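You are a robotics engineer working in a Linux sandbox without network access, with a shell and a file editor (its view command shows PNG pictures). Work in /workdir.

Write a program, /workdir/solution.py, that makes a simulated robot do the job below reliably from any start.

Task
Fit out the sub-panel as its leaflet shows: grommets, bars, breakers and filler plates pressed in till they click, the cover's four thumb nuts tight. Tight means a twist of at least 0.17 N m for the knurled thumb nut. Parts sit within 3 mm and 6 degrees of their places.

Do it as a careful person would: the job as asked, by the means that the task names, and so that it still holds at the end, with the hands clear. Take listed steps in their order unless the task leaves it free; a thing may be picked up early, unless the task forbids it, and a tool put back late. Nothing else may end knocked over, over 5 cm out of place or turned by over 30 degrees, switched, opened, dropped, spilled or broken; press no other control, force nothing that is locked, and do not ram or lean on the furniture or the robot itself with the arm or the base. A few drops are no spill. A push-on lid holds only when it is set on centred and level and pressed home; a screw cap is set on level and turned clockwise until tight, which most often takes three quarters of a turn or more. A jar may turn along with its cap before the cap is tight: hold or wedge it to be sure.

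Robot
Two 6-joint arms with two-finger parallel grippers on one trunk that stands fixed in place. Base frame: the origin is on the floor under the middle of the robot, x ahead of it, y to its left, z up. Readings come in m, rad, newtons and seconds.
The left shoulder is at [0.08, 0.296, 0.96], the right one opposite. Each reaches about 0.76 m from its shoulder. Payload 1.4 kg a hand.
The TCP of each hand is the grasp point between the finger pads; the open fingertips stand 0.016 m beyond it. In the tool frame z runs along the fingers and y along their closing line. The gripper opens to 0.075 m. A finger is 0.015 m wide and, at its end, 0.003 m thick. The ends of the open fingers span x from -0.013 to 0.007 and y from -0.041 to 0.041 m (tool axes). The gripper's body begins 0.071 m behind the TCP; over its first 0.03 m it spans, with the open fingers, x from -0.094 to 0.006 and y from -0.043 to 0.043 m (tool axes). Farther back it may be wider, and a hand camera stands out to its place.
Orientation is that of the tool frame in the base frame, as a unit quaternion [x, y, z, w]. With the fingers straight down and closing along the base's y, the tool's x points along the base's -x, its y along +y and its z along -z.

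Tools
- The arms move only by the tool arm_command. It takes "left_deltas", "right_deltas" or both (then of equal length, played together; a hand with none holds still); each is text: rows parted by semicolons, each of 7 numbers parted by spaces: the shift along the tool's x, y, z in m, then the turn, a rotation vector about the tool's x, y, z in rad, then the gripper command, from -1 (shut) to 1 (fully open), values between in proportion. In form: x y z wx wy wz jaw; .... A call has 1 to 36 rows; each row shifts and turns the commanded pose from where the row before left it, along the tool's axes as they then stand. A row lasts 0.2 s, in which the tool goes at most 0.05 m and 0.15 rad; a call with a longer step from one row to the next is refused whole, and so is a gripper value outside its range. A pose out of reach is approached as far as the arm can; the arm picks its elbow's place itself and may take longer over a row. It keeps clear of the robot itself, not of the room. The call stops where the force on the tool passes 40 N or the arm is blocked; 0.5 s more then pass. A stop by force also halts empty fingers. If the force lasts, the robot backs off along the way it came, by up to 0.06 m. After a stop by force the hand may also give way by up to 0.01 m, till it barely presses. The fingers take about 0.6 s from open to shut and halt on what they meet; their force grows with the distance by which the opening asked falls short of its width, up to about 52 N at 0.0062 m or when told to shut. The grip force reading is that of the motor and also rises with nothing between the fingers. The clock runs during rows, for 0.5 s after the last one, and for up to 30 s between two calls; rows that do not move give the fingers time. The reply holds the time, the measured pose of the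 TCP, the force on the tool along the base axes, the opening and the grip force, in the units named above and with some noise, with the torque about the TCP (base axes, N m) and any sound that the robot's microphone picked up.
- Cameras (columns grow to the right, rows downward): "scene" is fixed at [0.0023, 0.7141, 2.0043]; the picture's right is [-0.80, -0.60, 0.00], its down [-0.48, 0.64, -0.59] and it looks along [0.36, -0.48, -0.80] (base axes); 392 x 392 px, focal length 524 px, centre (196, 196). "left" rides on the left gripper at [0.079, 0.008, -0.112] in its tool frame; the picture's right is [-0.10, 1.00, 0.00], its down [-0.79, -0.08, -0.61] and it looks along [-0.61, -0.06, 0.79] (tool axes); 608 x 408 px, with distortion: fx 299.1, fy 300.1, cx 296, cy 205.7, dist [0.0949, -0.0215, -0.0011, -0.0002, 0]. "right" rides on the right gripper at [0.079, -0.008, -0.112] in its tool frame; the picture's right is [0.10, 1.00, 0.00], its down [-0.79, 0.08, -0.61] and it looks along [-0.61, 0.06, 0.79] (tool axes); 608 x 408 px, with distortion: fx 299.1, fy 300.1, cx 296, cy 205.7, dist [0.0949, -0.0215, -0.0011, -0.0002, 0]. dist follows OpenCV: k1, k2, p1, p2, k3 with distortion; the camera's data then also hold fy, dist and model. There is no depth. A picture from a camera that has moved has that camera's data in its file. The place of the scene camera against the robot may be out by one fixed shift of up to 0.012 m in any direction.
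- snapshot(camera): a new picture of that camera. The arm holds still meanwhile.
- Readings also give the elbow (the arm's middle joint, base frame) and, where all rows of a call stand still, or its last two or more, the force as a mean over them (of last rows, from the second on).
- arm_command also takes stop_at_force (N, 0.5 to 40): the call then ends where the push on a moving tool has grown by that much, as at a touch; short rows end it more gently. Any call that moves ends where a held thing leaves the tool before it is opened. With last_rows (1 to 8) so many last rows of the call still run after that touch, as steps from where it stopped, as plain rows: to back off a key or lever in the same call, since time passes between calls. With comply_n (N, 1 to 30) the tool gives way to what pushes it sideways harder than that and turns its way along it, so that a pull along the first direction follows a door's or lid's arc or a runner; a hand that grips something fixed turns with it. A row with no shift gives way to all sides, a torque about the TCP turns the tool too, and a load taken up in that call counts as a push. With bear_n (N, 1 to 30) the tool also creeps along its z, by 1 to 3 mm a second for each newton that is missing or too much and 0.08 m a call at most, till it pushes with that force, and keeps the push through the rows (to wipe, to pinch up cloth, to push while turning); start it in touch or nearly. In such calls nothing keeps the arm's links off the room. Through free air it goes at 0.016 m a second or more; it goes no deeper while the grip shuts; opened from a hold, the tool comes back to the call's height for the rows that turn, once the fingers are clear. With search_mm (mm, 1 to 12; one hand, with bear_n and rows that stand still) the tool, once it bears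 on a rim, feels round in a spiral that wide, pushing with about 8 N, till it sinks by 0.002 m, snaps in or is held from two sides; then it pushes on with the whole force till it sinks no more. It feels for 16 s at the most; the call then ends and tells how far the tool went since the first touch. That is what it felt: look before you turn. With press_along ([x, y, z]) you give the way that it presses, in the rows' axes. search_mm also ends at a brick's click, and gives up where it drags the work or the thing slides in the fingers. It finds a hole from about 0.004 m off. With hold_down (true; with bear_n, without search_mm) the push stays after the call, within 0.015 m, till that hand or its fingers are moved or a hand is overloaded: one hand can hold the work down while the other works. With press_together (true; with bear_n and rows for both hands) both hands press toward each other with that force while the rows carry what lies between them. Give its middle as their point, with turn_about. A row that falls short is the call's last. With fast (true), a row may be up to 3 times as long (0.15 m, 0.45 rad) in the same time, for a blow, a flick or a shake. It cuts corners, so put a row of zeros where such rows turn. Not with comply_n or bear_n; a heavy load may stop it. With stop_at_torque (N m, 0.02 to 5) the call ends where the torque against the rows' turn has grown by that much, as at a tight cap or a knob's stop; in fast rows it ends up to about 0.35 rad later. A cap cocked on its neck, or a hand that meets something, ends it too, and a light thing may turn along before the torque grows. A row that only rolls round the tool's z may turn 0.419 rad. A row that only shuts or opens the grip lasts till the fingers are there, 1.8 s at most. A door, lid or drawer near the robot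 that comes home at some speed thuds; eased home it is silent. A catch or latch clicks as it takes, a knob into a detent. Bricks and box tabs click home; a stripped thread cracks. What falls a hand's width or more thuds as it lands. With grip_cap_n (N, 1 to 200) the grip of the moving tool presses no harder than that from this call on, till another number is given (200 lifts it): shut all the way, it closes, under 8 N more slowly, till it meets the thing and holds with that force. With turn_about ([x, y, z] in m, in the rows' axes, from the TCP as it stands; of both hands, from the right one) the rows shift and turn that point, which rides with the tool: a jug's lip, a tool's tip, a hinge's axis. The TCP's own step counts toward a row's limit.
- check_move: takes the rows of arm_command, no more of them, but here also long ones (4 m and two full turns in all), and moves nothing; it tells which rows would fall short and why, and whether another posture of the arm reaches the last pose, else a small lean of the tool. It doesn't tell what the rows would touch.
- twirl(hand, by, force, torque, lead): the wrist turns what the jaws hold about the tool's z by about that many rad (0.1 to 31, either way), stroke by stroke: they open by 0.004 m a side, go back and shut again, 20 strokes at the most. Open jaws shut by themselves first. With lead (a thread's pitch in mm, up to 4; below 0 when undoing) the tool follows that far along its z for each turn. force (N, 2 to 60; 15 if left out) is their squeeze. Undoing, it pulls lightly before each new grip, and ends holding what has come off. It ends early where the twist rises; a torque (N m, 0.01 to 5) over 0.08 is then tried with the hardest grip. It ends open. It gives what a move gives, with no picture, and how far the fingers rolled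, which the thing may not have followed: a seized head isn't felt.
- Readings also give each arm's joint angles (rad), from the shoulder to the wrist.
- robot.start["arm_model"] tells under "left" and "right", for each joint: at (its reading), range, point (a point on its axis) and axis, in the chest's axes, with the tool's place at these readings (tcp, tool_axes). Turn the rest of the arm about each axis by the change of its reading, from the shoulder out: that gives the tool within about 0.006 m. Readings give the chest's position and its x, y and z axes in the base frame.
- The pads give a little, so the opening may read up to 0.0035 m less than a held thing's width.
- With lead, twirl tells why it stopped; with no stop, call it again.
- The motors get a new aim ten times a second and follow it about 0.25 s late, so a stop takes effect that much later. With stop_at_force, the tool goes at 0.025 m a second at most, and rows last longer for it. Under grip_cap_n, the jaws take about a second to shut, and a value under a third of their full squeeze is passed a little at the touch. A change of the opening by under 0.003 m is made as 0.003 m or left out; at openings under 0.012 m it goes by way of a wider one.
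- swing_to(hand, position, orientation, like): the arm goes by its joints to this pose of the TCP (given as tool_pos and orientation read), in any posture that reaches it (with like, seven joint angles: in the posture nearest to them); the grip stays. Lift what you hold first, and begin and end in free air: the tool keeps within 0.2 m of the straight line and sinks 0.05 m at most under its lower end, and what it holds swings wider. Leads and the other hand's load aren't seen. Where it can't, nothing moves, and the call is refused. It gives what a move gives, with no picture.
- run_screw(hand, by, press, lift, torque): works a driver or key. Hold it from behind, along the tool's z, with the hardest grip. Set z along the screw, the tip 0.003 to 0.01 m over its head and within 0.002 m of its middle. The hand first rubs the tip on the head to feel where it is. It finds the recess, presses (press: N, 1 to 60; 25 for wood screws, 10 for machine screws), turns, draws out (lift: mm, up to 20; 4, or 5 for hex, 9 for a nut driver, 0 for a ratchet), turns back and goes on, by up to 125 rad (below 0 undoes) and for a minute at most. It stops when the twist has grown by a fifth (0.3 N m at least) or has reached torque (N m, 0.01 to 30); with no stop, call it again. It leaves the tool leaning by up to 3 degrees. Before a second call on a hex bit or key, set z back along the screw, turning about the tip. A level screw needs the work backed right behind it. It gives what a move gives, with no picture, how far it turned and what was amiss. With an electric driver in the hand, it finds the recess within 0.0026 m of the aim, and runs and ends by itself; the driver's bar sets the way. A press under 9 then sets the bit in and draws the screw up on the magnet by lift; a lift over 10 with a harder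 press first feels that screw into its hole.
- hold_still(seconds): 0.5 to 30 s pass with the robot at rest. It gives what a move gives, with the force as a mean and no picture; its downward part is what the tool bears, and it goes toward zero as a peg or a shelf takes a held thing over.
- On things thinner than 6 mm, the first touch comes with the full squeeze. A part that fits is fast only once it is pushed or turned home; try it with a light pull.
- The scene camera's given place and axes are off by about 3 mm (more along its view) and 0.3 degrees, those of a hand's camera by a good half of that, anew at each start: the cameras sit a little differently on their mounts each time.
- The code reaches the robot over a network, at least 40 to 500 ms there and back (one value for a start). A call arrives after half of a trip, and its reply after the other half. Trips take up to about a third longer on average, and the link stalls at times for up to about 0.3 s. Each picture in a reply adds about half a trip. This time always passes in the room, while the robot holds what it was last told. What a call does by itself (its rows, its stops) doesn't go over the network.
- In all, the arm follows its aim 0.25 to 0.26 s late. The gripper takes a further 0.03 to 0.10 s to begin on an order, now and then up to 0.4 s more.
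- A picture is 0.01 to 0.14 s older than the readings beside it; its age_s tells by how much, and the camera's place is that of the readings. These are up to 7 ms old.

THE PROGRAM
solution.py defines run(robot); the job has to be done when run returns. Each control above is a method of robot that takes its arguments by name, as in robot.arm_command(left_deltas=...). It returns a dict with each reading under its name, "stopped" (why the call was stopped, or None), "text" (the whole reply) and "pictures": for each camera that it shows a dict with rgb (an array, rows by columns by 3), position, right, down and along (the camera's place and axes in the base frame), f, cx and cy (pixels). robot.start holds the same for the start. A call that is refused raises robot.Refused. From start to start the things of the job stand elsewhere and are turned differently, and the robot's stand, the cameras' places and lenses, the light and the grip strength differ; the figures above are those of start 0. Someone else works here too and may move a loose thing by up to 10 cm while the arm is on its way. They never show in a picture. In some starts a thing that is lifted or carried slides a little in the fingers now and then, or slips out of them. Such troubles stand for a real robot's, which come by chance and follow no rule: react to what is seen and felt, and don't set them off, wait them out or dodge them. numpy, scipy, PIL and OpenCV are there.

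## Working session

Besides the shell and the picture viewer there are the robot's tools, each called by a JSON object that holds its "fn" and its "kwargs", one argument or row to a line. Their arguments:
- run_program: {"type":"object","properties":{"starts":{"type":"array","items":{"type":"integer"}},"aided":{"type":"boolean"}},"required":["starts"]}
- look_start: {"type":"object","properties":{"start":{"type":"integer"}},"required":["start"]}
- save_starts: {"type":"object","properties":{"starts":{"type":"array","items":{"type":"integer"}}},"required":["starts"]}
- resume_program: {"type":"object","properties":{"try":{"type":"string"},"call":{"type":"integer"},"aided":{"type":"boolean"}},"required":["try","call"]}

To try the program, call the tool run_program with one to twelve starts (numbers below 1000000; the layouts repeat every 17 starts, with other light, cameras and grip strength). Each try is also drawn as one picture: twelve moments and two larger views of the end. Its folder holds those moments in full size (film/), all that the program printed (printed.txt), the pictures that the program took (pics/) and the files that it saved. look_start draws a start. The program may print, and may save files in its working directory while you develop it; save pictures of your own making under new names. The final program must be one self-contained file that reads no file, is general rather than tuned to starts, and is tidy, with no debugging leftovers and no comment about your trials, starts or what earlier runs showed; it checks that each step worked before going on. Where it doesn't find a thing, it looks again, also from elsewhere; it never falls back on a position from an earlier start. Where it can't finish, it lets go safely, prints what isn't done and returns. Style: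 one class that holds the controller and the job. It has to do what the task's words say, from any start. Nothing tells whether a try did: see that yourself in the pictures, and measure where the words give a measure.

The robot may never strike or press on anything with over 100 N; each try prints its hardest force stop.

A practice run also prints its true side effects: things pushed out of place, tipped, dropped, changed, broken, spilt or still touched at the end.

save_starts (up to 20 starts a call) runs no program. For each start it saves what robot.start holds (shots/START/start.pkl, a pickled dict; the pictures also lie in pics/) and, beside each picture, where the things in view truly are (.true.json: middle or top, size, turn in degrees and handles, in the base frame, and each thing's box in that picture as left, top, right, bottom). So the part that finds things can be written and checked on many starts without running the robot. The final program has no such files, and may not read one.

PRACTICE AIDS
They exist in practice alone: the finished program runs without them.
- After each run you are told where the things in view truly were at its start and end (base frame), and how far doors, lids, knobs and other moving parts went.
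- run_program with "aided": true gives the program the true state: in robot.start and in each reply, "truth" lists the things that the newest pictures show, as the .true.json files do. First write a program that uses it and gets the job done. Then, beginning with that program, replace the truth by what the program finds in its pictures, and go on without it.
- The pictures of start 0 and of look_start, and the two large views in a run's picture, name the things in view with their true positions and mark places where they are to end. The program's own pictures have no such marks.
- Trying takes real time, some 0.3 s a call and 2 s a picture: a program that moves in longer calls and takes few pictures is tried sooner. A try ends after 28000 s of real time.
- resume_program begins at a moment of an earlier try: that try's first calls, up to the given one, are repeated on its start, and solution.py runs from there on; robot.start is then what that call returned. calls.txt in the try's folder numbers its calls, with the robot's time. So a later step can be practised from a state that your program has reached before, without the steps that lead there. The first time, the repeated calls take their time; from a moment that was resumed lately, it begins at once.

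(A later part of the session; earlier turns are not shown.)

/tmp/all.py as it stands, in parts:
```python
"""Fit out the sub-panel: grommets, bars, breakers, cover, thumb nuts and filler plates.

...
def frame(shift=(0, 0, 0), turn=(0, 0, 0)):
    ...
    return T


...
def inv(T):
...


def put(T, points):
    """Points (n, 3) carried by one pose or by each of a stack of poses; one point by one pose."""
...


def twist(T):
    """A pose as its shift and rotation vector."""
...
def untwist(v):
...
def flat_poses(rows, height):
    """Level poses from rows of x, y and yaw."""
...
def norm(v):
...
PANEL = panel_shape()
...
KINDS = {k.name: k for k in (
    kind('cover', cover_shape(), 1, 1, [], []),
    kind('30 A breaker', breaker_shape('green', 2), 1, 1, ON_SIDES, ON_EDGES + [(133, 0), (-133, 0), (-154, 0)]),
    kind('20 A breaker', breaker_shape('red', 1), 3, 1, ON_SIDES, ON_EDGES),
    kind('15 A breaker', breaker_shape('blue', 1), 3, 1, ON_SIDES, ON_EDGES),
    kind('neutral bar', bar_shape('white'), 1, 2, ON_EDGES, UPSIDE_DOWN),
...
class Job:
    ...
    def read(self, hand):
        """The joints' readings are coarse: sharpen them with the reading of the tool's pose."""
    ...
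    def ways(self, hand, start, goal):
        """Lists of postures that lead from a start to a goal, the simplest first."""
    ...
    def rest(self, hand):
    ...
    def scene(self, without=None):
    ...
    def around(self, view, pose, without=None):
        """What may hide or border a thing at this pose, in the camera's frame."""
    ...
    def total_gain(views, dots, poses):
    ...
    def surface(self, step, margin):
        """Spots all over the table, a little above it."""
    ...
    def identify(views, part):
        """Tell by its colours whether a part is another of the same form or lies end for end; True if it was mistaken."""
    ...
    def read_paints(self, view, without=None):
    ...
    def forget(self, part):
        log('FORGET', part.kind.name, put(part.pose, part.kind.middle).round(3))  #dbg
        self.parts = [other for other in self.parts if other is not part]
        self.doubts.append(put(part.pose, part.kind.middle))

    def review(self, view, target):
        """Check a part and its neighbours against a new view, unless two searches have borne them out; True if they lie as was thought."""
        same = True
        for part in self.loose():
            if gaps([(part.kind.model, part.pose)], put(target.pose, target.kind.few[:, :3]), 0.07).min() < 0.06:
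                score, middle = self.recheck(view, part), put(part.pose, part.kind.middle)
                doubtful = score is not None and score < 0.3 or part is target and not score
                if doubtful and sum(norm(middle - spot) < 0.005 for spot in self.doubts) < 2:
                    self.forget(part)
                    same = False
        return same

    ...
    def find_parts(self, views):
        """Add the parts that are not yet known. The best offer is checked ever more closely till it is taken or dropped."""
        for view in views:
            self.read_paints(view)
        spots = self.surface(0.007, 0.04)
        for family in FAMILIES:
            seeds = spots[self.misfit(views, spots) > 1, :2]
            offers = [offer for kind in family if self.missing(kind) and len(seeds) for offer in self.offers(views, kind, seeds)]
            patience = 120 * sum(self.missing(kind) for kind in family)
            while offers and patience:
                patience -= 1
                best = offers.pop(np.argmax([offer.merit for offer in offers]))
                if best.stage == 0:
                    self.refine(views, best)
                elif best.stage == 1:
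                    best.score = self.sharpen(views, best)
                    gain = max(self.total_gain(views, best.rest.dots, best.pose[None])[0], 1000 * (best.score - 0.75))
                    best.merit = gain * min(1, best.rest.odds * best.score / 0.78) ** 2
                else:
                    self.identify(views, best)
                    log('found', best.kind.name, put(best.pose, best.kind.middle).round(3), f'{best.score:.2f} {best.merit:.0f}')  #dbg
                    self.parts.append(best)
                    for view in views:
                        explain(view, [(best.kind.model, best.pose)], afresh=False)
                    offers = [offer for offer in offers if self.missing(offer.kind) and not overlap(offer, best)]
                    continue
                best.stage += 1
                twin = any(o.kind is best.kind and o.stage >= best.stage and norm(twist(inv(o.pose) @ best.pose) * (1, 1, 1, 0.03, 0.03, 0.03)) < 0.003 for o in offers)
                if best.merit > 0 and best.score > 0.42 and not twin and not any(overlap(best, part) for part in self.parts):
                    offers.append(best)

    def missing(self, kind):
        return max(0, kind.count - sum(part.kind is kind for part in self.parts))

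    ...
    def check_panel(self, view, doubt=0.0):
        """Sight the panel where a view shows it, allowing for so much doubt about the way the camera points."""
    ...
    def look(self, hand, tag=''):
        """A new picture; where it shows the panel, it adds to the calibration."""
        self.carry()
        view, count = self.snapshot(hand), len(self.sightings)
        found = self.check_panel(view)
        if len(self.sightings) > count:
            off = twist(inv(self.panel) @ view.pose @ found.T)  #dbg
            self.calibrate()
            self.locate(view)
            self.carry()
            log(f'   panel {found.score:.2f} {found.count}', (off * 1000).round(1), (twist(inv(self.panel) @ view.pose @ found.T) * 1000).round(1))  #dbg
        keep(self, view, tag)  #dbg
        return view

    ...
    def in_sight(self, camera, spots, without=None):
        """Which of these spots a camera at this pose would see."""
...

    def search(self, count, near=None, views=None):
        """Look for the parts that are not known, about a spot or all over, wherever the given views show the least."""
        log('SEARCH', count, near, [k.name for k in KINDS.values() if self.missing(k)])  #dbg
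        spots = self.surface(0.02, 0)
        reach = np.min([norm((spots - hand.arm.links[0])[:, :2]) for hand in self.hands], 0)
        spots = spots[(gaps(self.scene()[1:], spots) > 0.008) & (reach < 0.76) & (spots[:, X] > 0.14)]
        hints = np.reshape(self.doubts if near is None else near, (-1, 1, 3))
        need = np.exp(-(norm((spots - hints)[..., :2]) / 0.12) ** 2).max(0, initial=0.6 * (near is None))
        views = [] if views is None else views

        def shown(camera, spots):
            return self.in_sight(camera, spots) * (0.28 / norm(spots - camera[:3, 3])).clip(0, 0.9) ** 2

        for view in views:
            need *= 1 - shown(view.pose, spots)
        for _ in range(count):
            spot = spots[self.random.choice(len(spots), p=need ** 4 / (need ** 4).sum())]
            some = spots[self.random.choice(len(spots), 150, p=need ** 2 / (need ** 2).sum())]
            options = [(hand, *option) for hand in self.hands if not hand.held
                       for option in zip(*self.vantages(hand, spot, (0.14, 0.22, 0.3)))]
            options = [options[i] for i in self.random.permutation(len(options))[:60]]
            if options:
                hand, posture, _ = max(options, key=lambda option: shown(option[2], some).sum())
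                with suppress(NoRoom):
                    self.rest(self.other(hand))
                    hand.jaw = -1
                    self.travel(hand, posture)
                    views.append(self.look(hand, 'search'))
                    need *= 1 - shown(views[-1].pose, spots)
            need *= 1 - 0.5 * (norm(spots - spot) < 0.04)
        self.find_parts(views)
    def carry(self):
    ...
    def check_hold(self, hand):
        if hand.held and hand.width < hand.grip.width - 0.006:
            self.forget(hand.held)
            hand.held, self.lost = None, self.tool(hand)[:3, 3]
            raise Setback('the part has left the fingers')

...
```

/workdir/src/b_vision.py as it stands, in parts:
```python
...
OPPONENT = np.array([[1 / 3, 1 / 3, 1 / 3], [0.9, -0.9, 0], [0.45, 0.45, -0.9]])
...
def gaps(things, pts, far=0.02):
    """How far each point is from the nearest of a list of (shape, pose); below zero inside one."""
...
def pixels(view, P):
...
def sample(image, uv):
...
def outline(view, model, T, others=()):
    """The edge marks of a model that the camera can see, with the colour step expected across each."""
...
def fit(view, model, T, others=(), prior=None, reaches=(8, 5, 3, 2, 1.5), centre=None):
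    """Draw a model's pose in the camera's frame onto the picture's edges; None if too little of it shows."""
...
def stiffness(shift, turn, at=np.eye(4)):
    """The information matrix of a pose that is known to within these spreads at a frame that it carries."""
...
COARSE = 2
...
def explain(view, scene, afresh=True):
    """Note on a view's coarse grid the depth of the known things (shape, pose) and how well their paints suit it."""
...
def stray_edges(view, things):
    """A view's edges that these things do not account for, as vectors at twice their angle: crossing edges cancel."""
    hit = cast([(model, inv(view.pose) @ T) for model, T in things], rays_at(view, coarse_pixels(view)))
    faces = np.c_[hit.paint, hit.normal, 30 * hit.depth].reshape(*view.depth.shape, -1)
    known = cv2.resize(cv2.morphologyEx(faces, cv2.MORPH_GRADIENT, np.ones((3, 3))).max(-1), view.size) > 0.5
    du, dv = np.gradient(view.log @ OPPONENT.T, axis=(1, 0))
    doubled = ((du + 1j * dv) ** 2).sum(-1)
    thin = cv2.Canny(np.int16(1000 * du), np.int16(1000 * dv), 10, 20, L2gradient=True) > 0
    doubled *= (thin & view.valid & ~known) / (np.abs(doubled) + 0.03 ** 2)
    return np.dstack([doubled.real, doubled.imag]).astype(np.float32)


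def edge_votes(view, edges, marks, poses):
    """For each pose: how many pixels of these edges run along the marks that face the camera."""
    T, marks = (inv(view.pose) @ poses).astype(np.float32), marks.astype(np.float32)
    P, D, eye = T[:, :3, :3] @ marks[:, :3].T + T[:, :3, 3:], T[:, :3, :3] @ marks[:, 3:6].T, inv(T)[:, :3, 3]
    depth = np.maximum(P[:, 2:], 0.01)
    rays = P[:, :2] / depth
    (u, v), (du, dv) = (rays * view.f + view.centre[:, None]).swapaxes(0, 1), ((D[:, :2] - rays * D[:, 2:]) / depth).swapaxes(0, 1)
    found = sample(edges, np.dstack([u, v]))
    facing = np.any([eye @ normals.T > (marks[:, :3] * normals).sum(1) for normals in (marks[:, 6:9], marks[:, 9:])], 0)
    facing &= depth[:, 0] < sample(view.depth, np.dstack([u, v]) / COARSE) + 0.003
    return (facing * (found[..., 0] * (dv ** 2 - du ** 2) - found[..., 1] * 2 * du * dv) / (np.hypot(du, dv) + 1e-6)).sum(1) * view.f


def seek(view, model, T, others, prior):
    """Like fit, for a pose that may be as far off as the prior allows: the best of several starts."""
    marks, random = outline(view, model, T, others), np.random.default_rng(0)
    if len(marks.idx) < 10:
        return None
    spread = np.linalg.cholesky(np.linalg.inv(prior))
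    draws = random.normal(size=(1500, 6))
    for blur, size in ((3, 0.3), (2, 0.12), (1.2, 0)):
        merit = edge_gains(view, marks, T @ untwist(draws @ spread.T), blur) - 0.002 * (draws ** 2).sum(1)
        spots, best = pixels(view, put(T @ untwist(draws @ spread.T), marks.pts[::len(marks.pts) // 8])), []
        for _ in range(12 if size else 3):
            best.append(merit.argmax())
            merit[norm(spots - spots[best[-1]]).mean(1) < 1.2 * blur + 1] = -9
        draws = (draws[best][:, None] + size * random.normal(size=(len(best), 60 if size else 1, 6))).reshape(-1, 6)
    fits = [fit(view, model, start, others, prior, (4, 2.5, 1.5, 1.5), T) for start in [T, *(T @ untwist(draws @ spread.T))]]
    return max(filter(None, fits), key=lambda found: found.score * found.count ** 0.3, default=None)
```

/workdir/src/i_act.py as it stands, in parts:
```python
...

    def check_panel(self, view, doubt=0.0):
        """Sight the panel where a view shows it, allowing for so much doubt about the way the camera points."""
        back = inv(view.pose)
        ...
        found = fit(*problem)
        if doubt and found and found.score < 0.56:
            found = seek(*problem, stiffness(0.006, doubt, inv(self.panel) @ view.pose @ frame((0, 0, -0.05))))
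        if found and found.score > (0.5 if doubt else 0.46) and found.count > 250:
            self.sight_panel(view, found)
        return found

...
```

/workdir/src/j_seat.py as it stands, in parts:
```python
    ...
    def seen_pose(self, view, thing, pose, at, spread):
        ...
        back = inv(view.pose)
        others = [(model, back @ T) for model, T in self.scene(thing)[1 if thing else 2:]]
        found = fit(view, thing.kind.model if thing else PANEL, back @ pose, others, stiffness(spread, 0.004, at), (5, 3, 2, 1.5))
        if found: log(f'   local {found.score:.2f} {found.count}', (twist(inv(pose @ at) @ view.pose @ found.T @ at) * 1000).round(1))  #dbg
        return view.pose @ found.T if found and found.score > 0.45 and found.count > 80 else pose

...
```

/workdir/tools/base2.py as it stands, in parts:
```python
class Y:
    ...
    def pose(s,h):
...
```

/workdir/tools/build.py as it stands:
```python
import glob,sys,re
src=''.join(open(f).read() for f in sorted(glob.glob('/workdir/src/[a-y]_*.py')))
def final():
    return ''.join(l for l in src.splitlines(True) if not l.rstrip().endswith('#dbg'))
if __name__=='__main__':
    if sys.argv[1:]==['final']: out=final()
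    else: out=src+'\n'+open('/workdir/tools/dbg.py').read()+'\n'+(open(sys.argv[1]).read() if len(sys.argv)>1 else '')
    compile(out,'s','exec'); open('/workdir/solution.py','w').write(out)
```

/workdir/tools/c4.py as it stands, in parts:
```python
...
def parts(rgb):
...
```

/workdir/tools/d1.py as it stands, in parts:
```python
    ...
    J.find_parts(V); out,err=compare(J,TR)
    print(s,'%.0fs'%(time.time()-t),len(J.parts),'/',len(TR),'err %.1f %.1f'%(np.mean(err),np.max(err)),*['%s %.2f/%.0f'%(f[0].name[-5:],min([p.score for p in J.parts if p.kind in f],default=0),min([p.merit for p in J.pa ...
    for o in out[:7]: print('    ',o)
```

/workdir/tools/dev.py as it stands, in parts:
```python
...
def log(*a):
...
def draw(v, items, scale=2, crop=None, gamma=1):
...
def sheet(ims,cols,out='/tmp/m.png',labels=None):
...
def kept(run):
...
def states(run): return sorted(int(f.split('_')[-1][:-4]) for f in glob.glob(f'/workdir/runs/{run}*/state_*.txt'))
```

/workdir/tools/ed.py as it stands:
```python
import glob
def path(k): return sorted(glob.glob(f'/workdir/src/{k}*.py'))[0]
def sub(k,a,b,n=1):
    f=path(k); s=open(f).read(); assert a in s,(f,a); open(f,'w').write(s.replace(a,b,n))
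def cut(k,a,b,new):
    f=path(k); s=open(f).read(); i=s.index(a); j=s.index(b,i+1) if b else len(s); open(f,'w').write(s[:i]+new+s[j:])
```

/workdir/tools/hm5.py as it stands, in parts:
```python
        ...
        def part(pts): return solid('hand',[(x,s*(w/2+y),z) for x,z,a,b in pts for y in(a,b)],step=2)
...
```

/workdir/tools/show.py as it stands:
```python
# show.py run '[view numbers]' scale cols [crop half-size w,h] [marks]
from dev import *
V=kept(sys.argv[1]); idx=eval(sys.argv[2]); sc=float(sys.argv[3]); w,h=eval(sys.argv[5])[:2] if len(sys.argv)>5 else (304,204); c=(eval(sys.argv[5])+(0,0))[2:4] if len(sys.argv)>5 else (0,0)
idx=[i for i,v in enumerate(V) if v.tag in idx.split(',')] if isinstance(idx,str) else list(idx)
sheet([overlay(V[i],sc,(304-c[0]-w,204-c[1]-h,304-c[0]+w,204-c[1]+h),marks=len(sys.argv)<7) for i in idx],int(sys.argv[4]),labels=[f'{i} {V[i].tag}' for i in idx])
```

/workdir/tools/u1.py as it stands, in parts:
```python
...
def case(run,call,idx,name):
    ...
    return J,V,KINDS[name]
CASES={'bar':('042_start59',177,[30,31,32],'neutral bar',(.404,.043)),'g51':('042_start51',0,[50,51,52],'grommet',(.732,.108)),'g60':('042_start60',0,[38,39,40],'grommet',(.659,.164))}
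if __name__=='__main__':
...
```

View /tmp/m.png

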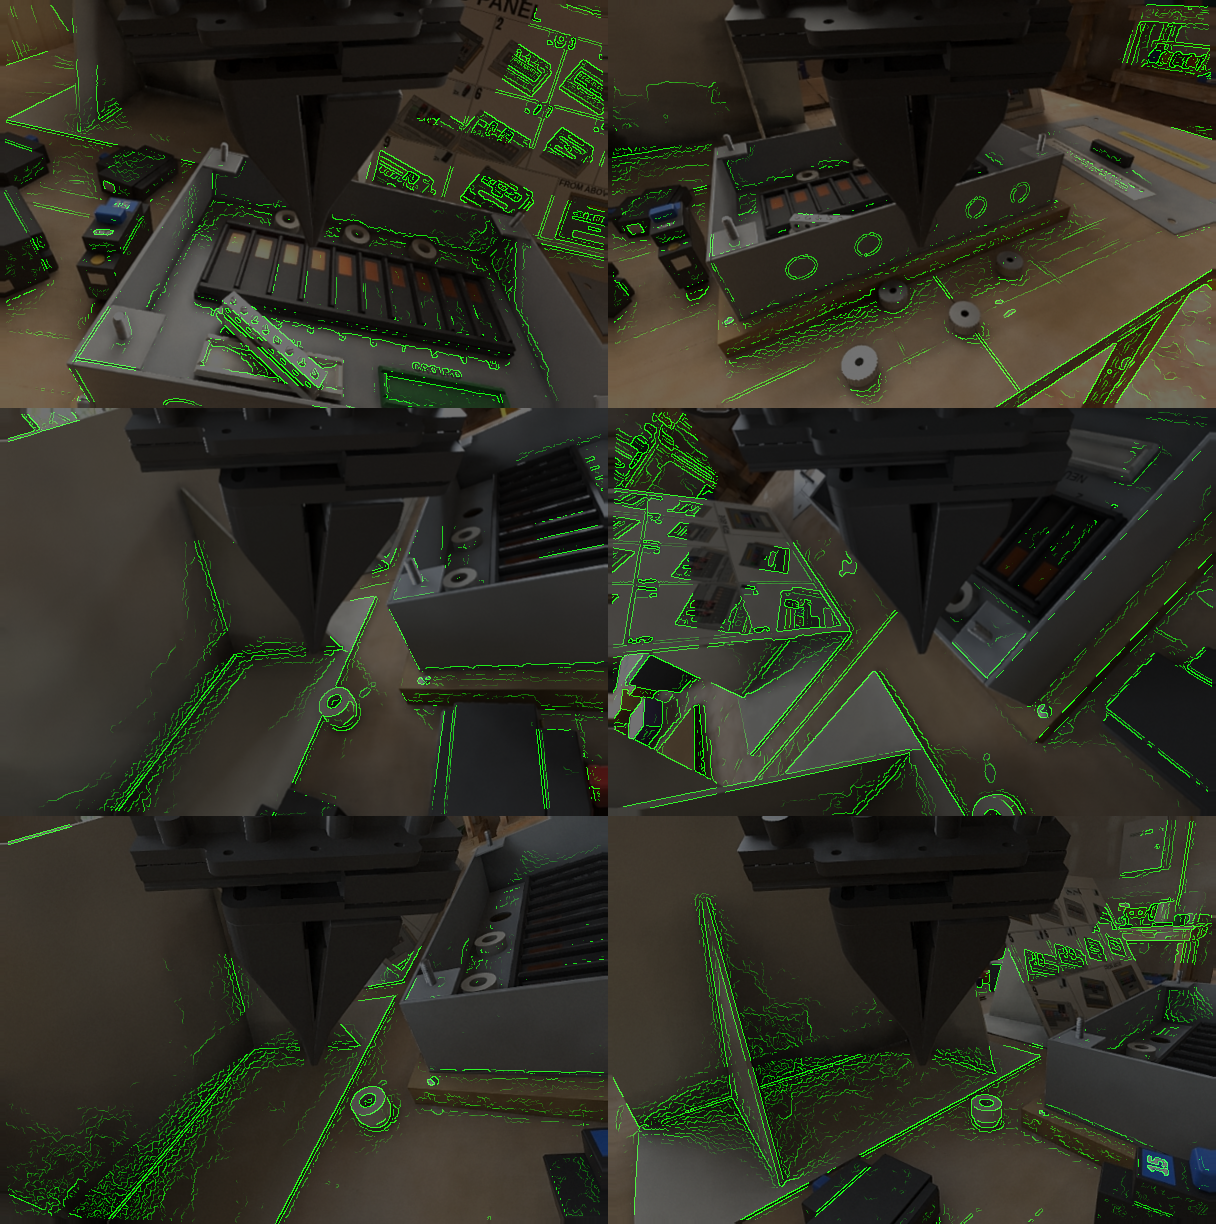

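```bash
cd /workdir/tools; cat > /tmp/e.py <<'EOF'
from ed import *
sub('b',"du, dv = np.gradient(view.log @ OPPONENT.T, axis=(1, 0))","du, dv = np.gradient((view.log - cv2.GaussianBlur(view.log, (0, 0), 3)) @ OPPONENT.T, axis=(1, 0))\n    sharp = np.sum(np.multiply((du, dv), np.gradient(view.log @ OPPONENT.T, axis=(1, 0))), (0, 3)) > 0")
sub('b',"(thin & view.valid & ~known) / (np.abs(doubled) + 0.03 ** 2)","(thin & sharp & view.valid & ~known) / (np.abs(doubled) + 0.015 ** 2)")
sub('b',"np.int16(1000 * dv), 10, 20,","np.int16(1000 * dv), 6, 10,")
sub('g',"    def missing(self, kind):",'''    def hunt(self, views, kind, spot):
        """Poses in which a lost part may lie near a spot, however it is tilted: a crowd of them climbs on edges and colours."""
        spots, random = self.surface(0.005, 0.04), self.random
        spots = spots[norm((spots - spot)[:, :2]) < 0.15]
        views = sorted(views, key=lambda view: -self.shown(view.pose, spots[::20]).sum())[:5]
        edges = [stray_edges(view, self.scene()) for view in views]
        busy = sum(sample(cv2.GaussianBlur(norm(field), (0, 0), 7), pixels(view, put(inv(view.pose), spots))) * self.shown(view.pose, spots)
                   for view, field in zip(views, edges)) ** 2 + 1e-9
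        spots = spots[random.choice(len(spots), 30000, p=busy / busy.sum())]
        poses = flat_poses(np.c_[spots[:, :2], random.uniform(0, 2 * np.pi, len(spots))], spots[:, Z] - 0.012)
        poses = poses @ random.choice([rest.pose for rest in kind.landings], len(poses)) @ frame(kind.middle)
        marks = kind.model.marks[(kind.model.marks[:, 6:9] * kind.model.marks[:, 9:]).sum(1) < 0.85]
        for blur, count in zip(np.geomspace(4, 1.2, 12), np.geomspace(600, 5, 12).astype(int)):
            scale = 0.0007 * blur / np.repeat([1, 0.7 * kind.radius], 3)
            poses = poses @ untwist(random.normal(size=(len(poses), 6)) * scale * random.choice((0, 0.5, 1, 2), (len(poses), 1)))
            some, merit = marks[random.permutation(len(marks))[:int(500 / blur)]], 0
            for view, field in zip(views, edges):
                soft = cv2.GaussianBlur(field, (0, 0), blur) * 2.5 * blur * len(marks) / len(some) * 0.0025
                merit += np.concatenate([edge_votes(view, soft, some, part @ frame(-kind.middle)) for part in np.array_split(poses, len(poses) // 1000 + 1)])
            merit += WC * self.total_gain(views, kind.few, poses @ frame(-kind.middle))
            poses, merit = poses[np.argsort(-merit)], -np.sort(-merit)
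            cells = np.round(np.c_[poses[:, :3, 3], kind.radius * poses[:, :3, Z], kind.radius * poses[:, :3, X] * bool(kind.turns)] / (0.02 if count < 20 else 0.01))
            best = np.sort(np.unique(cells, axis=0, return_index=True)[1])[:count]
            poses, last = np.repeat(poses[best], 4000 // count, 0), (poses[best] @ frame(-kind.middle), merit[best])
        return last

    def fit_tilted(self, views, part):
        """Set a part's whole pose from the edges in several views; gives how well they agree with it."""
        infos, found = [np.zeros((6, 6))] * len(views), {}
        for reach, (i, view) in ((reach, pair) for reach in (4, 2.5, 1.5) for pair in enumerate(views)):
            prior = stiffness(0.003, 0.1, frame(part.kind.middle)) + (sum(infos) - infos[i]) / reach ** 2
            found[i] = fit(view, part.kind.model, inv(view.pose) @ part.pose, self.around(view, part.pose, part), prior, (reach, 1.5))
            if found[i]:
                part.pose, infos[i] = view.pose @ found[i].T, found[i].info
        found = [f for f in found.values() if f]
        return sum(f.good.sum() for f in found) / (sum(f.count for f in found) + 20), [(round(f.score,2),f.count) for f in found]

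    def missing(self, kind):''')
sub('i_act','''        def shown(camera, spots):
            return self.in_sight(camera, spots) * (0.28 / norm(spots - camera[:3, 3])).clip(0, 0.9) ** 2

''','')
sub('i_act',"    def search(self, count,",'''    def shown(self, camera, spots):
        return self.in_sight(camera, spots) * (0.28 / norm(spots - camera[:3, 3])).clip(0, 0.9) ** 2

    def search(self, count,''')
sub('i_act',"- shown(","- self.shown(",9)
sub('i_act',"option: shown(","option: self.shown(")
EOF
PYTHONPATH=. python3 /tmp/e.py
cat > u2.py <<'EOF'
from u1 import *
import dev
dev.WC=float(sys.argv[2]) if len(sys.argv)>2 else 0
ims=[]
for k in sys.argv[1].split(','):
    run,call,idx,name,spot=CASES[k]
    if not call: call=kept(run)[idx[0]].call
    J,V,kind=case(run,call,idx,name)
    for rep in range(2):
        t=time.time(); poses,merit=J.hunt(V,kind,np.r_[spot,0.75]); print(k,'%.0fs'%(time.time()-t))
        for i,(T,m) in enumerate(zip(poses[:3],merit)):
            p=NS(kind=kind,pose=T); s=J.fit_tilted(V,p); print('  ',put(T,kind.middle).round(3),put(p.pose,kind.middle).round(3),p.pose[2,:3].round(2),round(m),'%.2f'%s[0],s[1])
            if i==0:
                v=V[0]; uv=outline(v,kind.model,inv(v.pose)@p.pose,J.around(v,p.pose)).uv; c=pixels(v,put(inv(v.pose)@p.pose,kind.middle))
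                ims.append(draw(v,[(uv,(255,0,255))],2,(c[0]-100,c[1]-70,c[0]+100,c[1]+70),0.7))
sheet(ims,3)
EOF
python3 u2.py bar,g51,g60 | sed 's/np.float64//g'
```

```text
bar 3s
   [0.406 0.046 0.794] [0.408 0.046 0.791] [ 0.47  0.71 -0.52] 1379 0.37 [((0.32), 219), ((0.28), 66), ((0.51), 190)]
   [0.405 0.046 0.794] [0.408 0.046 0.791] [ 0.47  0.71 -0.52] 1358 0.37 [((0.31), 218), ((0.27), 66), ((0.51), 188)]
   [0.408 0.047 0.79 ] [0.408 0.046 0.791] [ 0.47  0.71 -0.52] 1355 0.37 [((0.3), 213), ((0.28), 66), ((0.52), 185)]
bar 3s
   [0.409 0.044 0.788] [0.41  0.043 0.79 ] [ 0.34  0.73 -0.6 ] 1247 0.33 [((0.47), 287), ((0.21), 82), ((0.22), 247)]
   [0.408 0.046 0.79 ] [0.408 0.046 0.791] [ 0.47  0.72 -0.52] 1228 0.37 [((0.3), 210), ((0.25), 66), ((0.51), 188)]
   [0.408 0.046 0.789] [0.407 0.045 0.793] [ 0.41  0.73 -0.54] 1225 0.36 [((0.28), 204), ((0.3), 89), ((0.54), 175)]
g51 3s
   [0.728 0.103 0.755] [0.73  0.103 0.756] [ 0.33  0.1  -0.94] 646 0.29 [((0.35), 96), ((0.17), 33), ((0.32), 100)]
   [0.729 0.104 0.751] [0.731 0.103 0.75 ] [ 0.01 -0.01  1.  ] 611 0.61 [((0.83), 78), ((0.09), 37), ((0.82), 71)]
   [0.73  0.102 0.754] [0.73  0.103 0.755] [ 0.31  0.12 -0.94] 610 0.28 [((0.31), 93), ((0.17), 32), ((0.35), 100)]
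g51 3s
   [0.728 0.103 0.755] [0.73  0.103 0.756] [ 0.13 -0.32 -0.94] 643 0.30 [((0.36), 96), ((0.24), 42), ((0.32), 95)]
   [0.729 0.104 0.751] [0.729 0.104 0.752] [-0.04 -0.25  0.97] 607 0.33 [((0.39), 74), ((0.13), 32), ((0.44), 79)]
   [0.73  0.104 0.75 ] [0.73  0.104 0.751] [-0.05 -0.27  0.96] 603 0.32 [((0.38), 73), ((0.11), 30), ((0.43), 72)]
g60 3s
   [0.664 0.165 0.753] [0.665 0.163 0.751] [ 0.   -0.01  1.  ] 685 0.75 [((0.88), 77), ((0.88), 76), ((0.71), 80)]
   [0.662 0.165 0.76 ] [0.663 0.164 0.758] [-0.34 -0.09 -0.94] 680 0.34 [((0.33), 93), ((0.35), 90), ((0.43), 80)]
   [0.662 0.166 0.764] [0.66  0.166 0.76 ] [ 0.56  0.22 -0.8 ] 673 0.23 [((0.26), 80), ((0.2), 85), ((0.39), 36)]
g60 3s
   [0.665 0.164 0.752] [0.665 0.163 0.751] [-0.01 -0.01  1.  ] 693 0.76 [((0.9), 77), ((0.86), 81), ((0.71), 71)]
   [0.663 0.164 0.759] [0.664 0.164 0.758] [-0.27  0.23 -0.94] 680 0.35 [((0.35), 94), ((0.35), 96), ((0.44), 82)]
   [0.66  0.167 0.766] [0.66  0.167 0.761] [-0.69  0.16 -0.7 ] 678 0.25 [((0.31), 56), ((0.2), 84), ((0.36), 43)]
```

```bash
cd /workdir/tools; cat > /tmp/e.py <<'EOF'
from ed import *
cut('b',"def edge_votes(","def seek(view,",'''def aspects(view, model):
    """Ways from which to see a model, and for each of them which of its marks show."""
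    poses = frame((0, 0, 0.25), Rotation.random(200, random_state=1).as_rotvec()) @ frame(-model.corners.mean(0))
    clear = NS(**{**vars(view), 'valid': np.ones_like(view.valid)})
    return -poses[:, Z, :3], np.array([np.isin(np.arange(len(model.marks)), outline(clear, model, T).idx) for T in poses])


def edge_votes(view, edges, marks, ways, shows, poses):
    """For each pose: how far these edges run along the marks that show, less a toll on the marks' length."""
    T, marks = (inv(view.pose) @ poses).astype(np.float32), marks.astype(np.float32)
    P, D = T[:, :3, :3] @ marks[:, :3].T + T[:, :3, 3:], T[:, :3, :3] @ marks[:, 3:6].T
    depth = np.maximum(P[:, 2:], 0.01)
    rays = P[:, :2] / depth
    uv, (du, dv) = (rays * view.f + view.centre[:, None]).swapaxes(1, 2), ((D[:, :2] - rays * D[:, 2:]) / depth).swapaxes(0, 1)
    found, length = sample(edges, uv), np.hypot(du, dv) + 1e-6
    seen = shows[((inv(T)[:, :3, 3] - marks[:, :3].mean(0)) @ ways.T).argmax(1)] & (depth[:, 0] < sample(view.depth, uv / COARSE) + 0.003)
    return (seen * ((found[..., 0] * (dv ** 2 - du ** 2) - found[..., 1] * 2 * du * dv) / length - TOLL * length)).sum(1) * view.f


''')
sub('g',"        marks = kind.model.marks[(kind.model.marks[:, 6:9] * kind.model.marks[:, 9:]).sum(1) < 0.85]\n","        ways, shows = aspects(views[0], kind.model)\n")
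sub('g',"some, merit = marks[random.permutation(len(marks))[:int(500 / blur)]], 0","some, merit = random.permutation(np.flatnonzero(shows.any(0)))[:int(900 / blur)], 0")
sub('g',"* 2.5 * blur * len(marks) / len(some) * 0.0025","* 2.5 * blur")
sub('g',"merit += np.concatenate([edge_votes(view, soft, some, part","merit += shows.any(0).sum() / len(some) * 0.0025 * np.concatenate([edge_votes(view, soft, kind.model.marks[some], ways, shows[:, some], part")
sub('g',"np.geomspace(600, 5, 12)","np.geomspace(600, 12, 12)")
EOF
PYTHONPATH=. python3 /tmp/e.py
sed -i 's/^ims=\[\]/dev.TOLL=float(sys.argv[3]); ims=[]/' u2.py
cat > /tmp/p.py <<'EOF'
s=open('/workdir/tools/u2.py').read()
i=s.index("        t=time.time(); poses")
s=s[:i]+'''        t=time.time(); poses,merit=J.hunt(V,kind,np.r_[spot,0.75]); t1=time.time()-t; R=[]
        for i,(T,m) in enumerate(zip(poses,merit)):
            p=NS(kind=kind,pose=T); s=J.fit_tilted(V,p); R.append((s[0],i,p,m,s[1]))
        R.sort(key=lambda r:-r[0]); s,i,p,m,sc=R[0]
        print(k,'%.0fs %.0fs'%(t1,time.time()-t-t1),put(p.pose,kind.middle).round(3),p.pose[2,:3].round(2),'rank',i,round(m),round(merit[0]),[round(r[0],2) for r in R[:5]],sc)
        if rep==0:
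            v=V[0]; uv=outline(v,kind.model,inv(v.pose)@p.pose,J.around(v,p.pose)).uv; c=pixels(v,put(inv(v.pose)@p.pose,kind.middle))
            ims.append(draw(v,[(uv,(255,0,255))],2,(c[0]-100,c[1]-70,c[0]+100,c[1]+70),0.7))
sheet(ims,3)
'''
open('/workdir/tools/u2.py','w').write(s)
EOF
python3 /tmp/p.py; for t in 0 0.2; do python3 u2.py bar,g51,g60 0 $t | sed 's/np.float64//g'; done
```

```text
bar 6s 2s [0.416 0.044 0.777] [-0.11 -0.01  0.99] rank 8 1009 1217 [(0.65), (0.65), (0.65), (0.65), (0.65)] [((0.74), 280), ((0.72), 67), ((0.58), 223)]
bar 5s 1s [0.416 0.044 0.777] [0.11 0.01 0.99] rank 2 1000 1219 [(0.65), (0.65), (0.65), (0.64), (0.64)] [((0.74), 279), ((0.73), 66), ((0.58), 228)]
g51 5s 1s [0.731 0.103 0.75 ] [-0.01 -0.01  1.  ] rank 4 385 450 [(0.62), (0.61), (0.61), (0.61), (0.29)] [((0.8), 76), ((0.12), 33), ((0.81), 76)]
g51 5s 1s [0.73  0.104 0.75 ] [-0.01 -0.    1.  ] rank 3 396 448 [(0.63), (0.61), (0.61), (0.61), (0.3)] [((0.8), 78), ((0.11), 31), ((0.82), 78)]
g60 5s 1s [0.665 0.163 0.751] [ 0.01 -0.01  1.  ] rank 0 542 542 [(0.76), (0.76), (0.36), (0.31), (0.3)] [((0.86), 79), ((0.87), 79), ((0.75), 71)]
g60 5s 1s [0.665 0.163 0.751] [ 0.01 -0.01  1.  ] rank 0 546 546 [(0.76), (0.76), (0.75), (0.75), (0.75)] [((0.87), 79), ((0.88), 80), ((0.72), 71)]
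bar 6s 2s [0.416 0.044 0.777] [-0.12 -0.01  0.99] rank 8 618 827 [(0.65), (0.65), (0.65), (0.65), (0.64)] [((0.74), 280), ((0.73), 66), ((0.57), 223)]
bar 5s 1s [0.417 0.044 0.777] [0.12 0.01 0.99] rank 9 366 812 [(0.65), (0.65), (0.64), (0.64), (0.63)] [((0.74), 280), ((0.7), 66), ((0.58), 220)]
g51 5s 1s [0.731 0.103 0.75 ] [-0.01 -0.    1.  ] rank 5 254 306 [(0.62), (0.61), (0.61), (0.61), (0.55)] [((0.82), 79), ((0.09), 36), ((0.83), 72)]
g51 5s 1s [0.731 0.103 0.75 ] [-0.    0.01  1.  ] rank 3 283 303 [(0.62), (0.61), (0.61), (0.61), (0.55)] [((0.83), 72), ((0.09), 34), ((0.82), 77)]
g60 4s 1s [0.665 0.163 0.751] [ 0.01 -0.01  1.  ] rank 0 441 441 [(0.76), (0.76), (0.76), (0.75), (0.34)] [((0.88), 79), ((0.87), 77), ((0.73), 75)]
g60 5s 1s [0.665 0.163 0.751] [ 0.01 -0.    1.  ] rank 0 434 434 [(0.76), (0.76), (0.34), (0.34), (0.32)] [((0.9), 77), ((0.86), 81), ((0.71), 71)]
```

View /tmp/m.png

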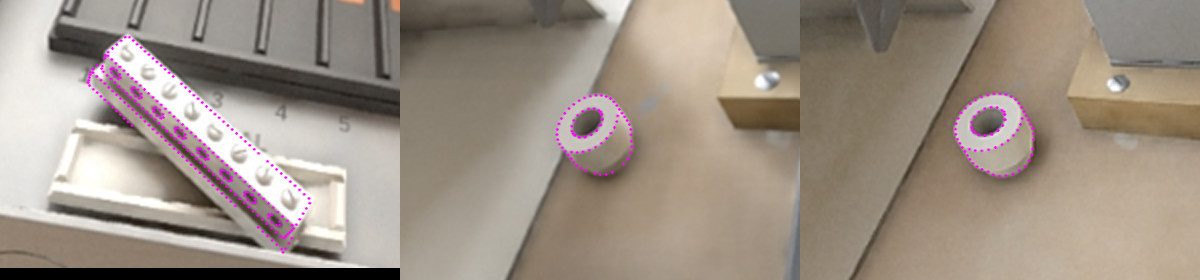

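```bash
cd /workdir/tools; grep -n "doubts\|\.rest\b[^(]" ../src/*.py | grep -v "offer.rest\|best.rest" | cut -c1-150; cat > /tmp/e.py <<'EOF'
from ed import *
sub('b',"TOLL * length","0.1 * length")
cut('g',"    def hunt(","    def missing(self, kind):",'''    def likely_poses(self, views, kind, spots):
        """Poses in which a part may lie about these spots, however it is tilted: a crowd of them climbs on edges and colours."""
        random, edges, (ways, shows) = self.random, [stray_edges(view, self.scene()) for view in views], aspects(views[0], kind.model)
        busy = sum(sample(cv2.GaussianBlur(norm(field), (0, 0), 7), pixels(view, put(inv(view.pose), spots))) * self.shown(view.pose, spots)
                   for view, field in zip(views, edges)) ** 2 + 1e-9
        spots = random.choice(spots, 30000, p=busy / busy.sum())
        poses = flat_poses(np.c_[spots[:, :2], random.uniform(0, 2 * np.pi, len(spots))], spots[:, Z] - 0.012)
        poses = poses @ random.choice([rest.pose for rest in kind.landings], len(poses))
        for blur, count in zip(np.geomspace(4, 1.2, 12), np.geomspace(600, 30, 12).astype(int)):
            steps = random.normal(size=(len(poses), 6)) * random.choice((0, 0.5, 1, 2), (len(poses), 1)) / np.repeat([1, 0.7 * kind.radius], 3)
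            poses = poses @ frame(kind.middle) @ untwist(0.0007 * blur * steps) @ frame(-kind.middle)
            some, merit = random.permutation(np.flatnonzero(shows.any(0)))[:int(900 / blur)], WC * self.total_gain(views, kind.few, poses)
            for view, field in zip(views, edges):
                problem = view, cv2.GaussianBlur(field, (0, 0), blur) * 2.5 * blur, kind.model.marks[some], ways, shows[:, some]
                votes = np.concatenate([edge_votes(*problem, batch) for batch in np.array_split(poses, len(poses) // 1000)])
                merit += votes * 0.0025 * shows.any(0).sum() / len(some)
            poses = poses[np.argsort(-merit)]
            cells = np.c_[put(poses, kind.middle), kind.radius * poses[:, :3, Z], kind.radius * poses[:, :3, X] * bool(kind.turns)]
            best = poses[np.sort(np.unique(np.round(cells / 0.012), axis=0, return_index=True)[1])[:count]]
            poses = np.repeat(best, 4000 // len(best), 0)
        return best

    def fit_tilted(self, views, kind, pose):
        """A part with its whole pose fitted to the edges in several views, and how well they agree with it."""
        fits = [None] * len(views)
        for reach in (4, 2.5, 1.5):
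            for i, view in enumerate(views):
                prior = stiffness(0.003, 0.1, frame(kind.middle)) + sum(f.info for f in fits[:i] + fits[i + 1:] if f) / reach ** 2
                fits[i] = fit(view, kind.model, inv(view.pose) @ pose, self.around(view, pose), prior, (reach, 1.5))
                pose = view.pose @ fits[i].T if fits[i] else pose
        good = np.concatenate([np.zeros(20)] + [f.good for f in fits if f])
        rests = sum(map(bool, fits)) > 1 and -0.01 < gaps(self.scene(), put(pose, kind.skin)).min() < 0.004
        return NS(kind=kind, pose=pose, fitted=False, score=good.mean() * rests, merit=(good - 0.4).sum() * rests)

    def hunt(self, views, lost):
        """Look for a lost part near its last place: it may lie tilted, or where its colour does not show."""
        spots = self.surface(0.005, 0.04)
        spots = spots[norm((spots - lost.spot)[:, :2]) < 0.15]
        views = sorted(views, key=lambda view: -self.shown(view.pose, spots[::20]).sum())[:5]
        if len(spots) and len(views) > 1:
            part = max((self.fit_tilted(views, lost.kind, pose) for pose in self.likely_poses(views, lost.kind, spots)), key=lambda part: part.merit)
            log('hunted', lost.kind.name, put(part.pose, part.kind.middle).round(3), part.pose[Z, :3].round(2), f'{part.score:.2f} {part.merit:.0f}')  #dbg
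            self.hunted = part  #dbg
            if part.score > 0.5:
                self.identify(views, part)
                self.add_part(views, part)

    def add_part(self, views, part):
        self.parts.append(part)
        for view in views:
            explain(view, [(part.kind.model, part.pose)], afresh=False)

''')
sub('g','''                    self.parts.append(best)
                    for view in views:
                        explain(view, [(best.kind.model, best.pose)], afresh=False)
''','''                    self.add_part(views, best)
''')
sub('g','''        spots = self.surface(0.007, 0.04)
        for family''','''        for lost in {lost.kind.name: lost for lost in self.doubts}.values():
            if self.missing(lost.kind):
                self.hunt(views, lost)
        spots = self.surface(0.007, 0.04)
        for family''')
sub('g',"self.doubts.append(put(part.pose, part.kind.middle))","self.doubts.append(NS(kind=part.kind, spot=put(part.pose, part.kind.middle)))")
sub('g',"sum(norm(middle - spot) < 0.005 for spot in self.doubts)","sum(norm(middle - lost.spot) < 0.005 for lost in self.doubts)")
sub('i_act',"np.reshape(self.doubts if near is None else near, (-1, 1, 3))","np.reshape([lost.spot for lost in self.doubts if self.missing(lost.kind)] if near is None else near, (-1, 1, 3))")
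sub('i_act',"""            self.forget(hand.held)
""","""            self.carry()
            self.forget(hand.held)
""")
EOF
PYTHONPATH=. python3 /tmp/e.py
cat > u3.py <<'EOF'
# hunts on kept search views: positives (a known part is forgotten) and negatives (kind not there)
from u1 import *
import dev
dev.WC=float(sys.argv[2]) if len(sys.argv)>2 else 0.01
for run in eval(sys.argv[1]):
    A=kept(run); idx=[i for i in range(len(A)-2) if all(v.tag=='search' for v in A[i:i+3]) and len(A[i].parts)>15]
    idx=[idx[0],idx[-1]]
    for i in idx:
        J,V,_=case(run,A[i].call if A[i].call>=min(states(run)) else min(states(run)),[i,i+1,i+2],'grommet'); S=J.surface(0.02,0)
        sh=sorted(np.array([J.shown(v.pose,S) for v in V]),key=lambda a:0); sc=np.sort(sh,0)[-2]; spot=S[np.argmax([(sc*(norm(S-s)<0.1)).sum() for s in S])]
        out=[]; P=list(J.parts)
        for name in('grommet','thumb nut','neutral bar','filler plate','20 A breaker'):
            J.parts=list(P); J.hunt(V,NS(kind=KINDS[name],spot=spot)); h=J.hunted; out.append('%s %.2f/%.0f'%(name[:4],h.score,h.merit)+(str(put(h.pose,h.kind.middle).round(2)) if h.score>.45 else ''))
            for v in V: J.parts=list(P); J.read_paints(v)
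        near=[p for p in P if not p.fitted and norm(put(p.pose,p.kind.middle)-spot)<0.11][:3]
        for p in near:
            J.parts=[q for q in P if q is not p]
            for v in V: J.read_paints(v)
            J.hunt(V,NS(kind=p.kind,spot=spot)); h=J.hunted; d=twist(inv(p.pose@frame(p.kind.middle))@h.pose@frame(p.kind.middle))
            out.append('+%s %.2f/%.0f err %.1f %.0f'%(p.kind.name[:4],h.score,h.merit,norm(d[:3])*1000,np.degrees(np.arccos(min(1,h.pose[:3,2]@p.pose[:3,2])))))
        print(run,i,spot.round(2),*out,sep=' | ',flush=True)
EOF
./par u3.py "['042_start51','042_start54','042_start57']" "['042_start60','042_start65','042_start58']"
```

```text
../src/e_job.py:36:        self.doubts, self.failures = [], []
../src/g_find.py:104:        self.doubts.append(put(part.pose, part.kind.middle))
../src/g_find.py:113:                if doubtful and sum(norm(middle - spot) < 0.005 for spot in self.doubts) < 2:
../src/g_find.py:129:            moves = frame(middle) @ flat_poses(grid(steps, steps, steps[::2] / kind.radius * 0.8 if part.rest.turns else [0]), 0)
../src/i_act.py:103:        hints = np.reshape(self.doubts if near is None else near, (-1, 1, 3))
042_start51 | 32 | [ 0.38 -0.16  0.75] | grom 0.70/53[ 0.38 -0.02  0.75] | thum 0.00/-0 | neut 0.00/-0 | fill 0.26/-22 | 20 A 0.16/-56 | +thum 0.71/51 err 1.3 0
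042_start51 | 126 | [0.38 0.16 0.75] | grom 0.00/-0 | thum 0.00/-0 | neut 0.00/-0 | fill 0.00/-0 | 20 A 0.20/-107 | +neut 0.78/164 err 2.2 1 | +fill 0.55/57 err 0.8 4
042_start54 | 54 | [0.49 0.28 0.75] | grom 0.00/-0 | thum 0.00/-0 | neut 0.21/-91 | fill 0.00/-0 | 20 A 0.49/53[0.5  0.32 0.75]
042_start54 | 106 | [ 0.34 -0.46  0.75] | grom 0.00/-0 | thum 0.61/49[ 0.27 -0.52  0.75] | neut 0.00/-0 | fill 0.00/-0 | 20 A 0.00/-0
042_start57 | 33 | [ 0.25 -0.11  0.75] | grom 0.60/45[ 0.27 -0.15  0.75] | thum 0.00/-0 | neut 0.00/-0 | fill 0.00/-0 | 20 A 0.00/-0 | +thum 0.45/12 err 3.1 3 | +grom 0.60/48 err 36.1 3 | +thum 0.00/-0 err 116.9 42
042_start57 | 109 | [0.51 0.17 0.75] | grom 0.00/-0 | thum 0.00/-0 | neut 0.29/-22 | fill 0.00/-0 | 20 A 0.46/24[0.49 0.26 0.78]
042_start60 | 28 | [0.6  0.23 0.75] | grom 0.00/-0 | thum 0.00/-0 | neut 0.00/-0 | fill 0.00/-0 | 20 A 0.63/168[0.65 0.2  0.75] | +15 A 0.57/101 err 0.8 1 | +15 A 0.56/119 err 137.5 91
042_start60 | 40 | [0.58 0.13 0.77] | grom 0.77/52[0.66 0.16 0.75] | thum 0.41/1 | neut 0.41/3 | fill 0.00/-0 | 20 A 0.00/-0 | +15 A 0.65/78 err 1.6 0
042_start65 | 32 | [ 0.28 -0.35  0.75] | grom 0.21/-40 | thum 0.55/36[ 0.22 -0.34  0.75] | neut 0.41/3 | fill 0.21/-70 | 20 A 0.00/-0
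042_start65 | 73 | [ 0.32 -0.56  0.75] | grom 0.42/1 | thum 0.00/-0 | neut 0.00/-0 | fill 0.00/-0 | 20 A 0.00/-0 | +cove 0.60/137 err 2.5 0
Traceback (most recent call last):
  File "/workdir/tools/u3.py", line 7, in <module>
    idx=[idx[0],idx[-1]]
         ~~~^^^
IndexError: list index out of range
```

```bash
cd /workdir/tools; cat > /tmp/e.py <<'EOF'
from ed import *
sub('g',"WC * self","0.01 * self")
sub('i_act',"def check_panel(self, view, doubt=0.0):","def check_panel(self, view, doubt=0.015):")
sub('i_act',"""        if doubt and found and found.score < 0.56:
""","""        if found and found.score < 0.56:
""")
sub('i_act',"found.score > (0.5 if doubt else 0.46) and","found.score > 0.5 and")
sub('j',"""        found = fit(view, thing.kind.model if thing else PANEL, back @ pose, others, stiffness(spread, 0.004, at), (5, 3, 2, 1.5))
""","""        problem = view, thing.kind.model if thing else PANEL, back @ pose, others
        found = fit(*problem, stiffness(spread, 0.004, at), (5, 3, 2, 1.5))
        if found and found.score < 0.45:
            found = seek(*problem, stiffness(3 * spread, 0.01, at))
""")
EOF
PYTHONPATH=. python3 /tmp/e.py; cd ..; cat runs/042*/log.txt | grep -o "panel 0\.[0-9]*" | cut -c7-10 | sort | uniq -c | awk '{printf "%s:%s ",$2,$1}'; echo; cat runs/042*/log.txt | grep -o "local 0\.[0-9]" | sort | uniq -c | tr '\n' ' '; echo; for x in "042_start59 9" "042_start54 7" "042_start65 5"; do echo "== $x"; tools/sg $x | cut -c1-300 | head -8; done; grep -n "found 15 A.*0.15" runs/042_start57/log.txt | head -3
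```

```text
0.48:1 0.49:2 0.50:3 0.51:5 0.52:3 0.53:5 0.54:6 0.55:8 0.56:11 0.57:13 0.58:18 0.59:14 0.60:22 0.61:27 0.62:26 0.63:34 0.64:41 0.65:38 0.66:46 0.67:28 0.68:30 0.69:26 0.70:12 0.71:17 0.72:17 0.73:11 0.74:6 0.75:3 0.76:3 0.77:1 0.78:3 
      2 local 0.1      16 local 0.2      20 local 0.3      50 local 0.4      87 local 0.5     177 local 0.6      72 local 0.7       3 local 0.8 
== 042_start59 9
724 pick 15 A left d1 v0.13 >hand over ease 0.79 (.572 .36) | FORGET 15 A (.573 .362) v165
743 SETBACK slot 4 the fingers missed the part | SEARCH 3 | found 15 A (.57 .364) 0.70 35667 | found 15 A (.599 .239) 0.60 17105
749 pick 15 A left d2 v0.10 >hand over ease 0.81 (.57 .364) | FORGET 15 A (.571 .365) v169
760 SETBACK slot 4 the fingers missed the part | SEARCH 3 | found 15 A (.573 .362) 0.65 37404 | found 15 A (.473 .184) 0.50 2366
766 pick 15 A right d1 v0.27 >seat ease 0.80 (.473 .184) | seat right d0 v0.69 | ends [35, 24] | ends [37, 23] | dn 0.2 1.6 1.6 | click20
807 pick 15 A left d1 v0.28 >hand over ease 0.81 (.573 .362)
== 042_start54 7
393 pick 20 A left d1 v0.39 >hand over ease 0.98 (.501 .32) | FORGET 20 A (.502 .319) v53
406 SETBACK slot 5 the fingers missed the part | SEARCH 3 | found 20 A (.5 .319) 0.61 27481
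412 pick 20 A left d1 v0.33 >hand over ease 0.98 (.5 .319)
421 hand over left d1 v0.34 | seat right d0 v0.98 | ends [56, 12] | ends [55, 16] | dn -0.3 0.2 0.9 | click14
453 pick 20 A right d1 v0.12 >stand ease 0.52 (.621 -.042)
== 042_start65 5
530 pick 30 A left d1 v0.35 >hand over ease 0.99 (.478 .145)
540 hand over left d1 v0.40 | closed 50.3/44.2
551 SETBACK slots 1 and 2 the other hand missed the part
551 hand over left d1 v0.36 | seat right d0 v0.99 | ends [101, -7] | ends [104, -10] | dn -0.6 0.3 -0.9 | click25
592 pick 20 A left d1 v0.29 >stand ease 1.00 (.442 .063)
43:[38 89] found 15 A breaker [ 0.154 -0.4    0.778] 0.45 2724
```

```bash
cd /workdir; p(){ awk -F'[][ ]' -v a=$2 -v b=$3 '$2>=a && $2<=b' runs/$1/log.txt | grep -v -E "travel|view|panel" | cut -c1-150; echo; }; p 042_start59 724 743; p 042_start59 749 760; p 042_start54 393 406; p 042_start65 540 551; cd tools; python3 show.py 042_start59 '[165,169]' 1 2
```

```text
[724 1913] RESULT 8 20 A breaker slot 6 True tries 1 cpu 3
[724 1913] CHECKPOINT 724 task 9
[724 1913] pick 15 A breaker left depth 1 value 0.13 then hand over ease 0.79 [0.572 0.36  0.752]
[727 1924]    recheck 15 A breaker 0.74 204/858 [0.3 2.2 0.1] [-0. -1. -3.]
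[727 1924]    identify 15 A breaker [   0. -231. -192. -415.]
[737 1942]    settle 2.6/3 2.9/4 3.1/3 1.8/2 2.3/3 2.1/2 1.9/2 2.0/2 [ 1.1 -1.6  2.4]
[742 1949]    settle 4.3/5 3.4/5 3.5/5 4.7/4 [ 3.7 -3.8  4.7]
[743 1951] FORGET 15 A breaker [0.573 0.362 0.752]
[743 1951] SETBACK slot 4 the fingers missed the part
[743 1951] SEARCH 3 [0.57282291 0.36176741 0.75169489] ['15 A breaker', 'neutral bar']

[749 1962]    identify 15 A breaker [   0. -352. -275. -571.]
[749 1962] found 15 A breaker [0.57  0.364 0.752] 0.70 35667
[749 1962]    identify 15 A breaker [   0.   18. -439. -265.]
[749 1962] found 15 A breaker [0.599 0.239 0.752] 0.60 17105
[749 1962] pick 15 A breaker left depth 2 value 0.10 then hand over ease 0.81 [0.57  0.364 0.752]
[751 1980]    recheck 15 A breaker 0.74 206/858 [ 0.5  0.8 -0.3] [-0. -0.  2.]
[751 1980]    identify 15 A breaker [   0. -227. -224. -434.]
[754 1988]    settle 2.7/1 1.4/-1 [ 0.6 -1.3 -1.2]
[759 1996]    settle 2.0/6 2.2/5 3.5/5 6.6/6 [ 5.6 -2.2  4.6]
[760 1998] FORGET 15 A breaker [0.571 0.365 0.752]
[760 1998] SETBACK slot 4 the fingers missed the part
[760 1998] SEARCH 3 [0.57092761 0.36470385 0.75180627] ['15 A breaker', 'neutral bar']

[393 831] RESULT 6 20 A breaker slot 3 True tries 1 cpu 6
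[393 831] CHECKPOINT 393 task 7
[393 831] pick 20 A breaker left depth 1 value 0.39 then hand over ease 0.98 [0.501 0.32  0.751]
[396 840]    recheck 20 A breaker 0.76 243/858 [ 1.1 -0.5  0.4] [ 1. -0. -0.]
[396 840]    identify 20 A breaker [    0.  -940.  -780. -1201.]
[400 846]    settle 1.7/0 2.1/-0 1.1/-0 [ 0.3 -1.  -0.3]
[405 857]    settle 6.3/14 6.4/13 6.5/13 6.4/13 [ 2.5 -5.8 13.4]
[406 859] FORGET 20 A breaker [0.502 0.319 0.751]
[406 859] SETBACK slot 5 the fingers missed the part
[406 859] SEARCH 3 [0.50231752 0.3194121  0.75126099] ['20 A breaker']

[540 1346]    held 0.60 261 [-0.3  0.5 -0.2 -1.  -2.8 -0.8]
[540 1346] hand over left depth 1 value 0.40
[544 1362]    offered 0.72 364 [ 0.   2.3  0.2 -2.3 -2.7 -3.6]
[547 1367]    settle 3.2/-5 1.1/-2 1.1/-0 [ 0.8 -0.7 -0.1]
[548 1368]    settle 0.6/-1 [ 0.6 -0.2 -1. ]
[549 1370]    closed 50.3 of 44.2 56.0
[551 1373] SETBACK slots 1 and 2 the other hand missed the part
[551 1373] hand over left depth 1 value 0.36
```

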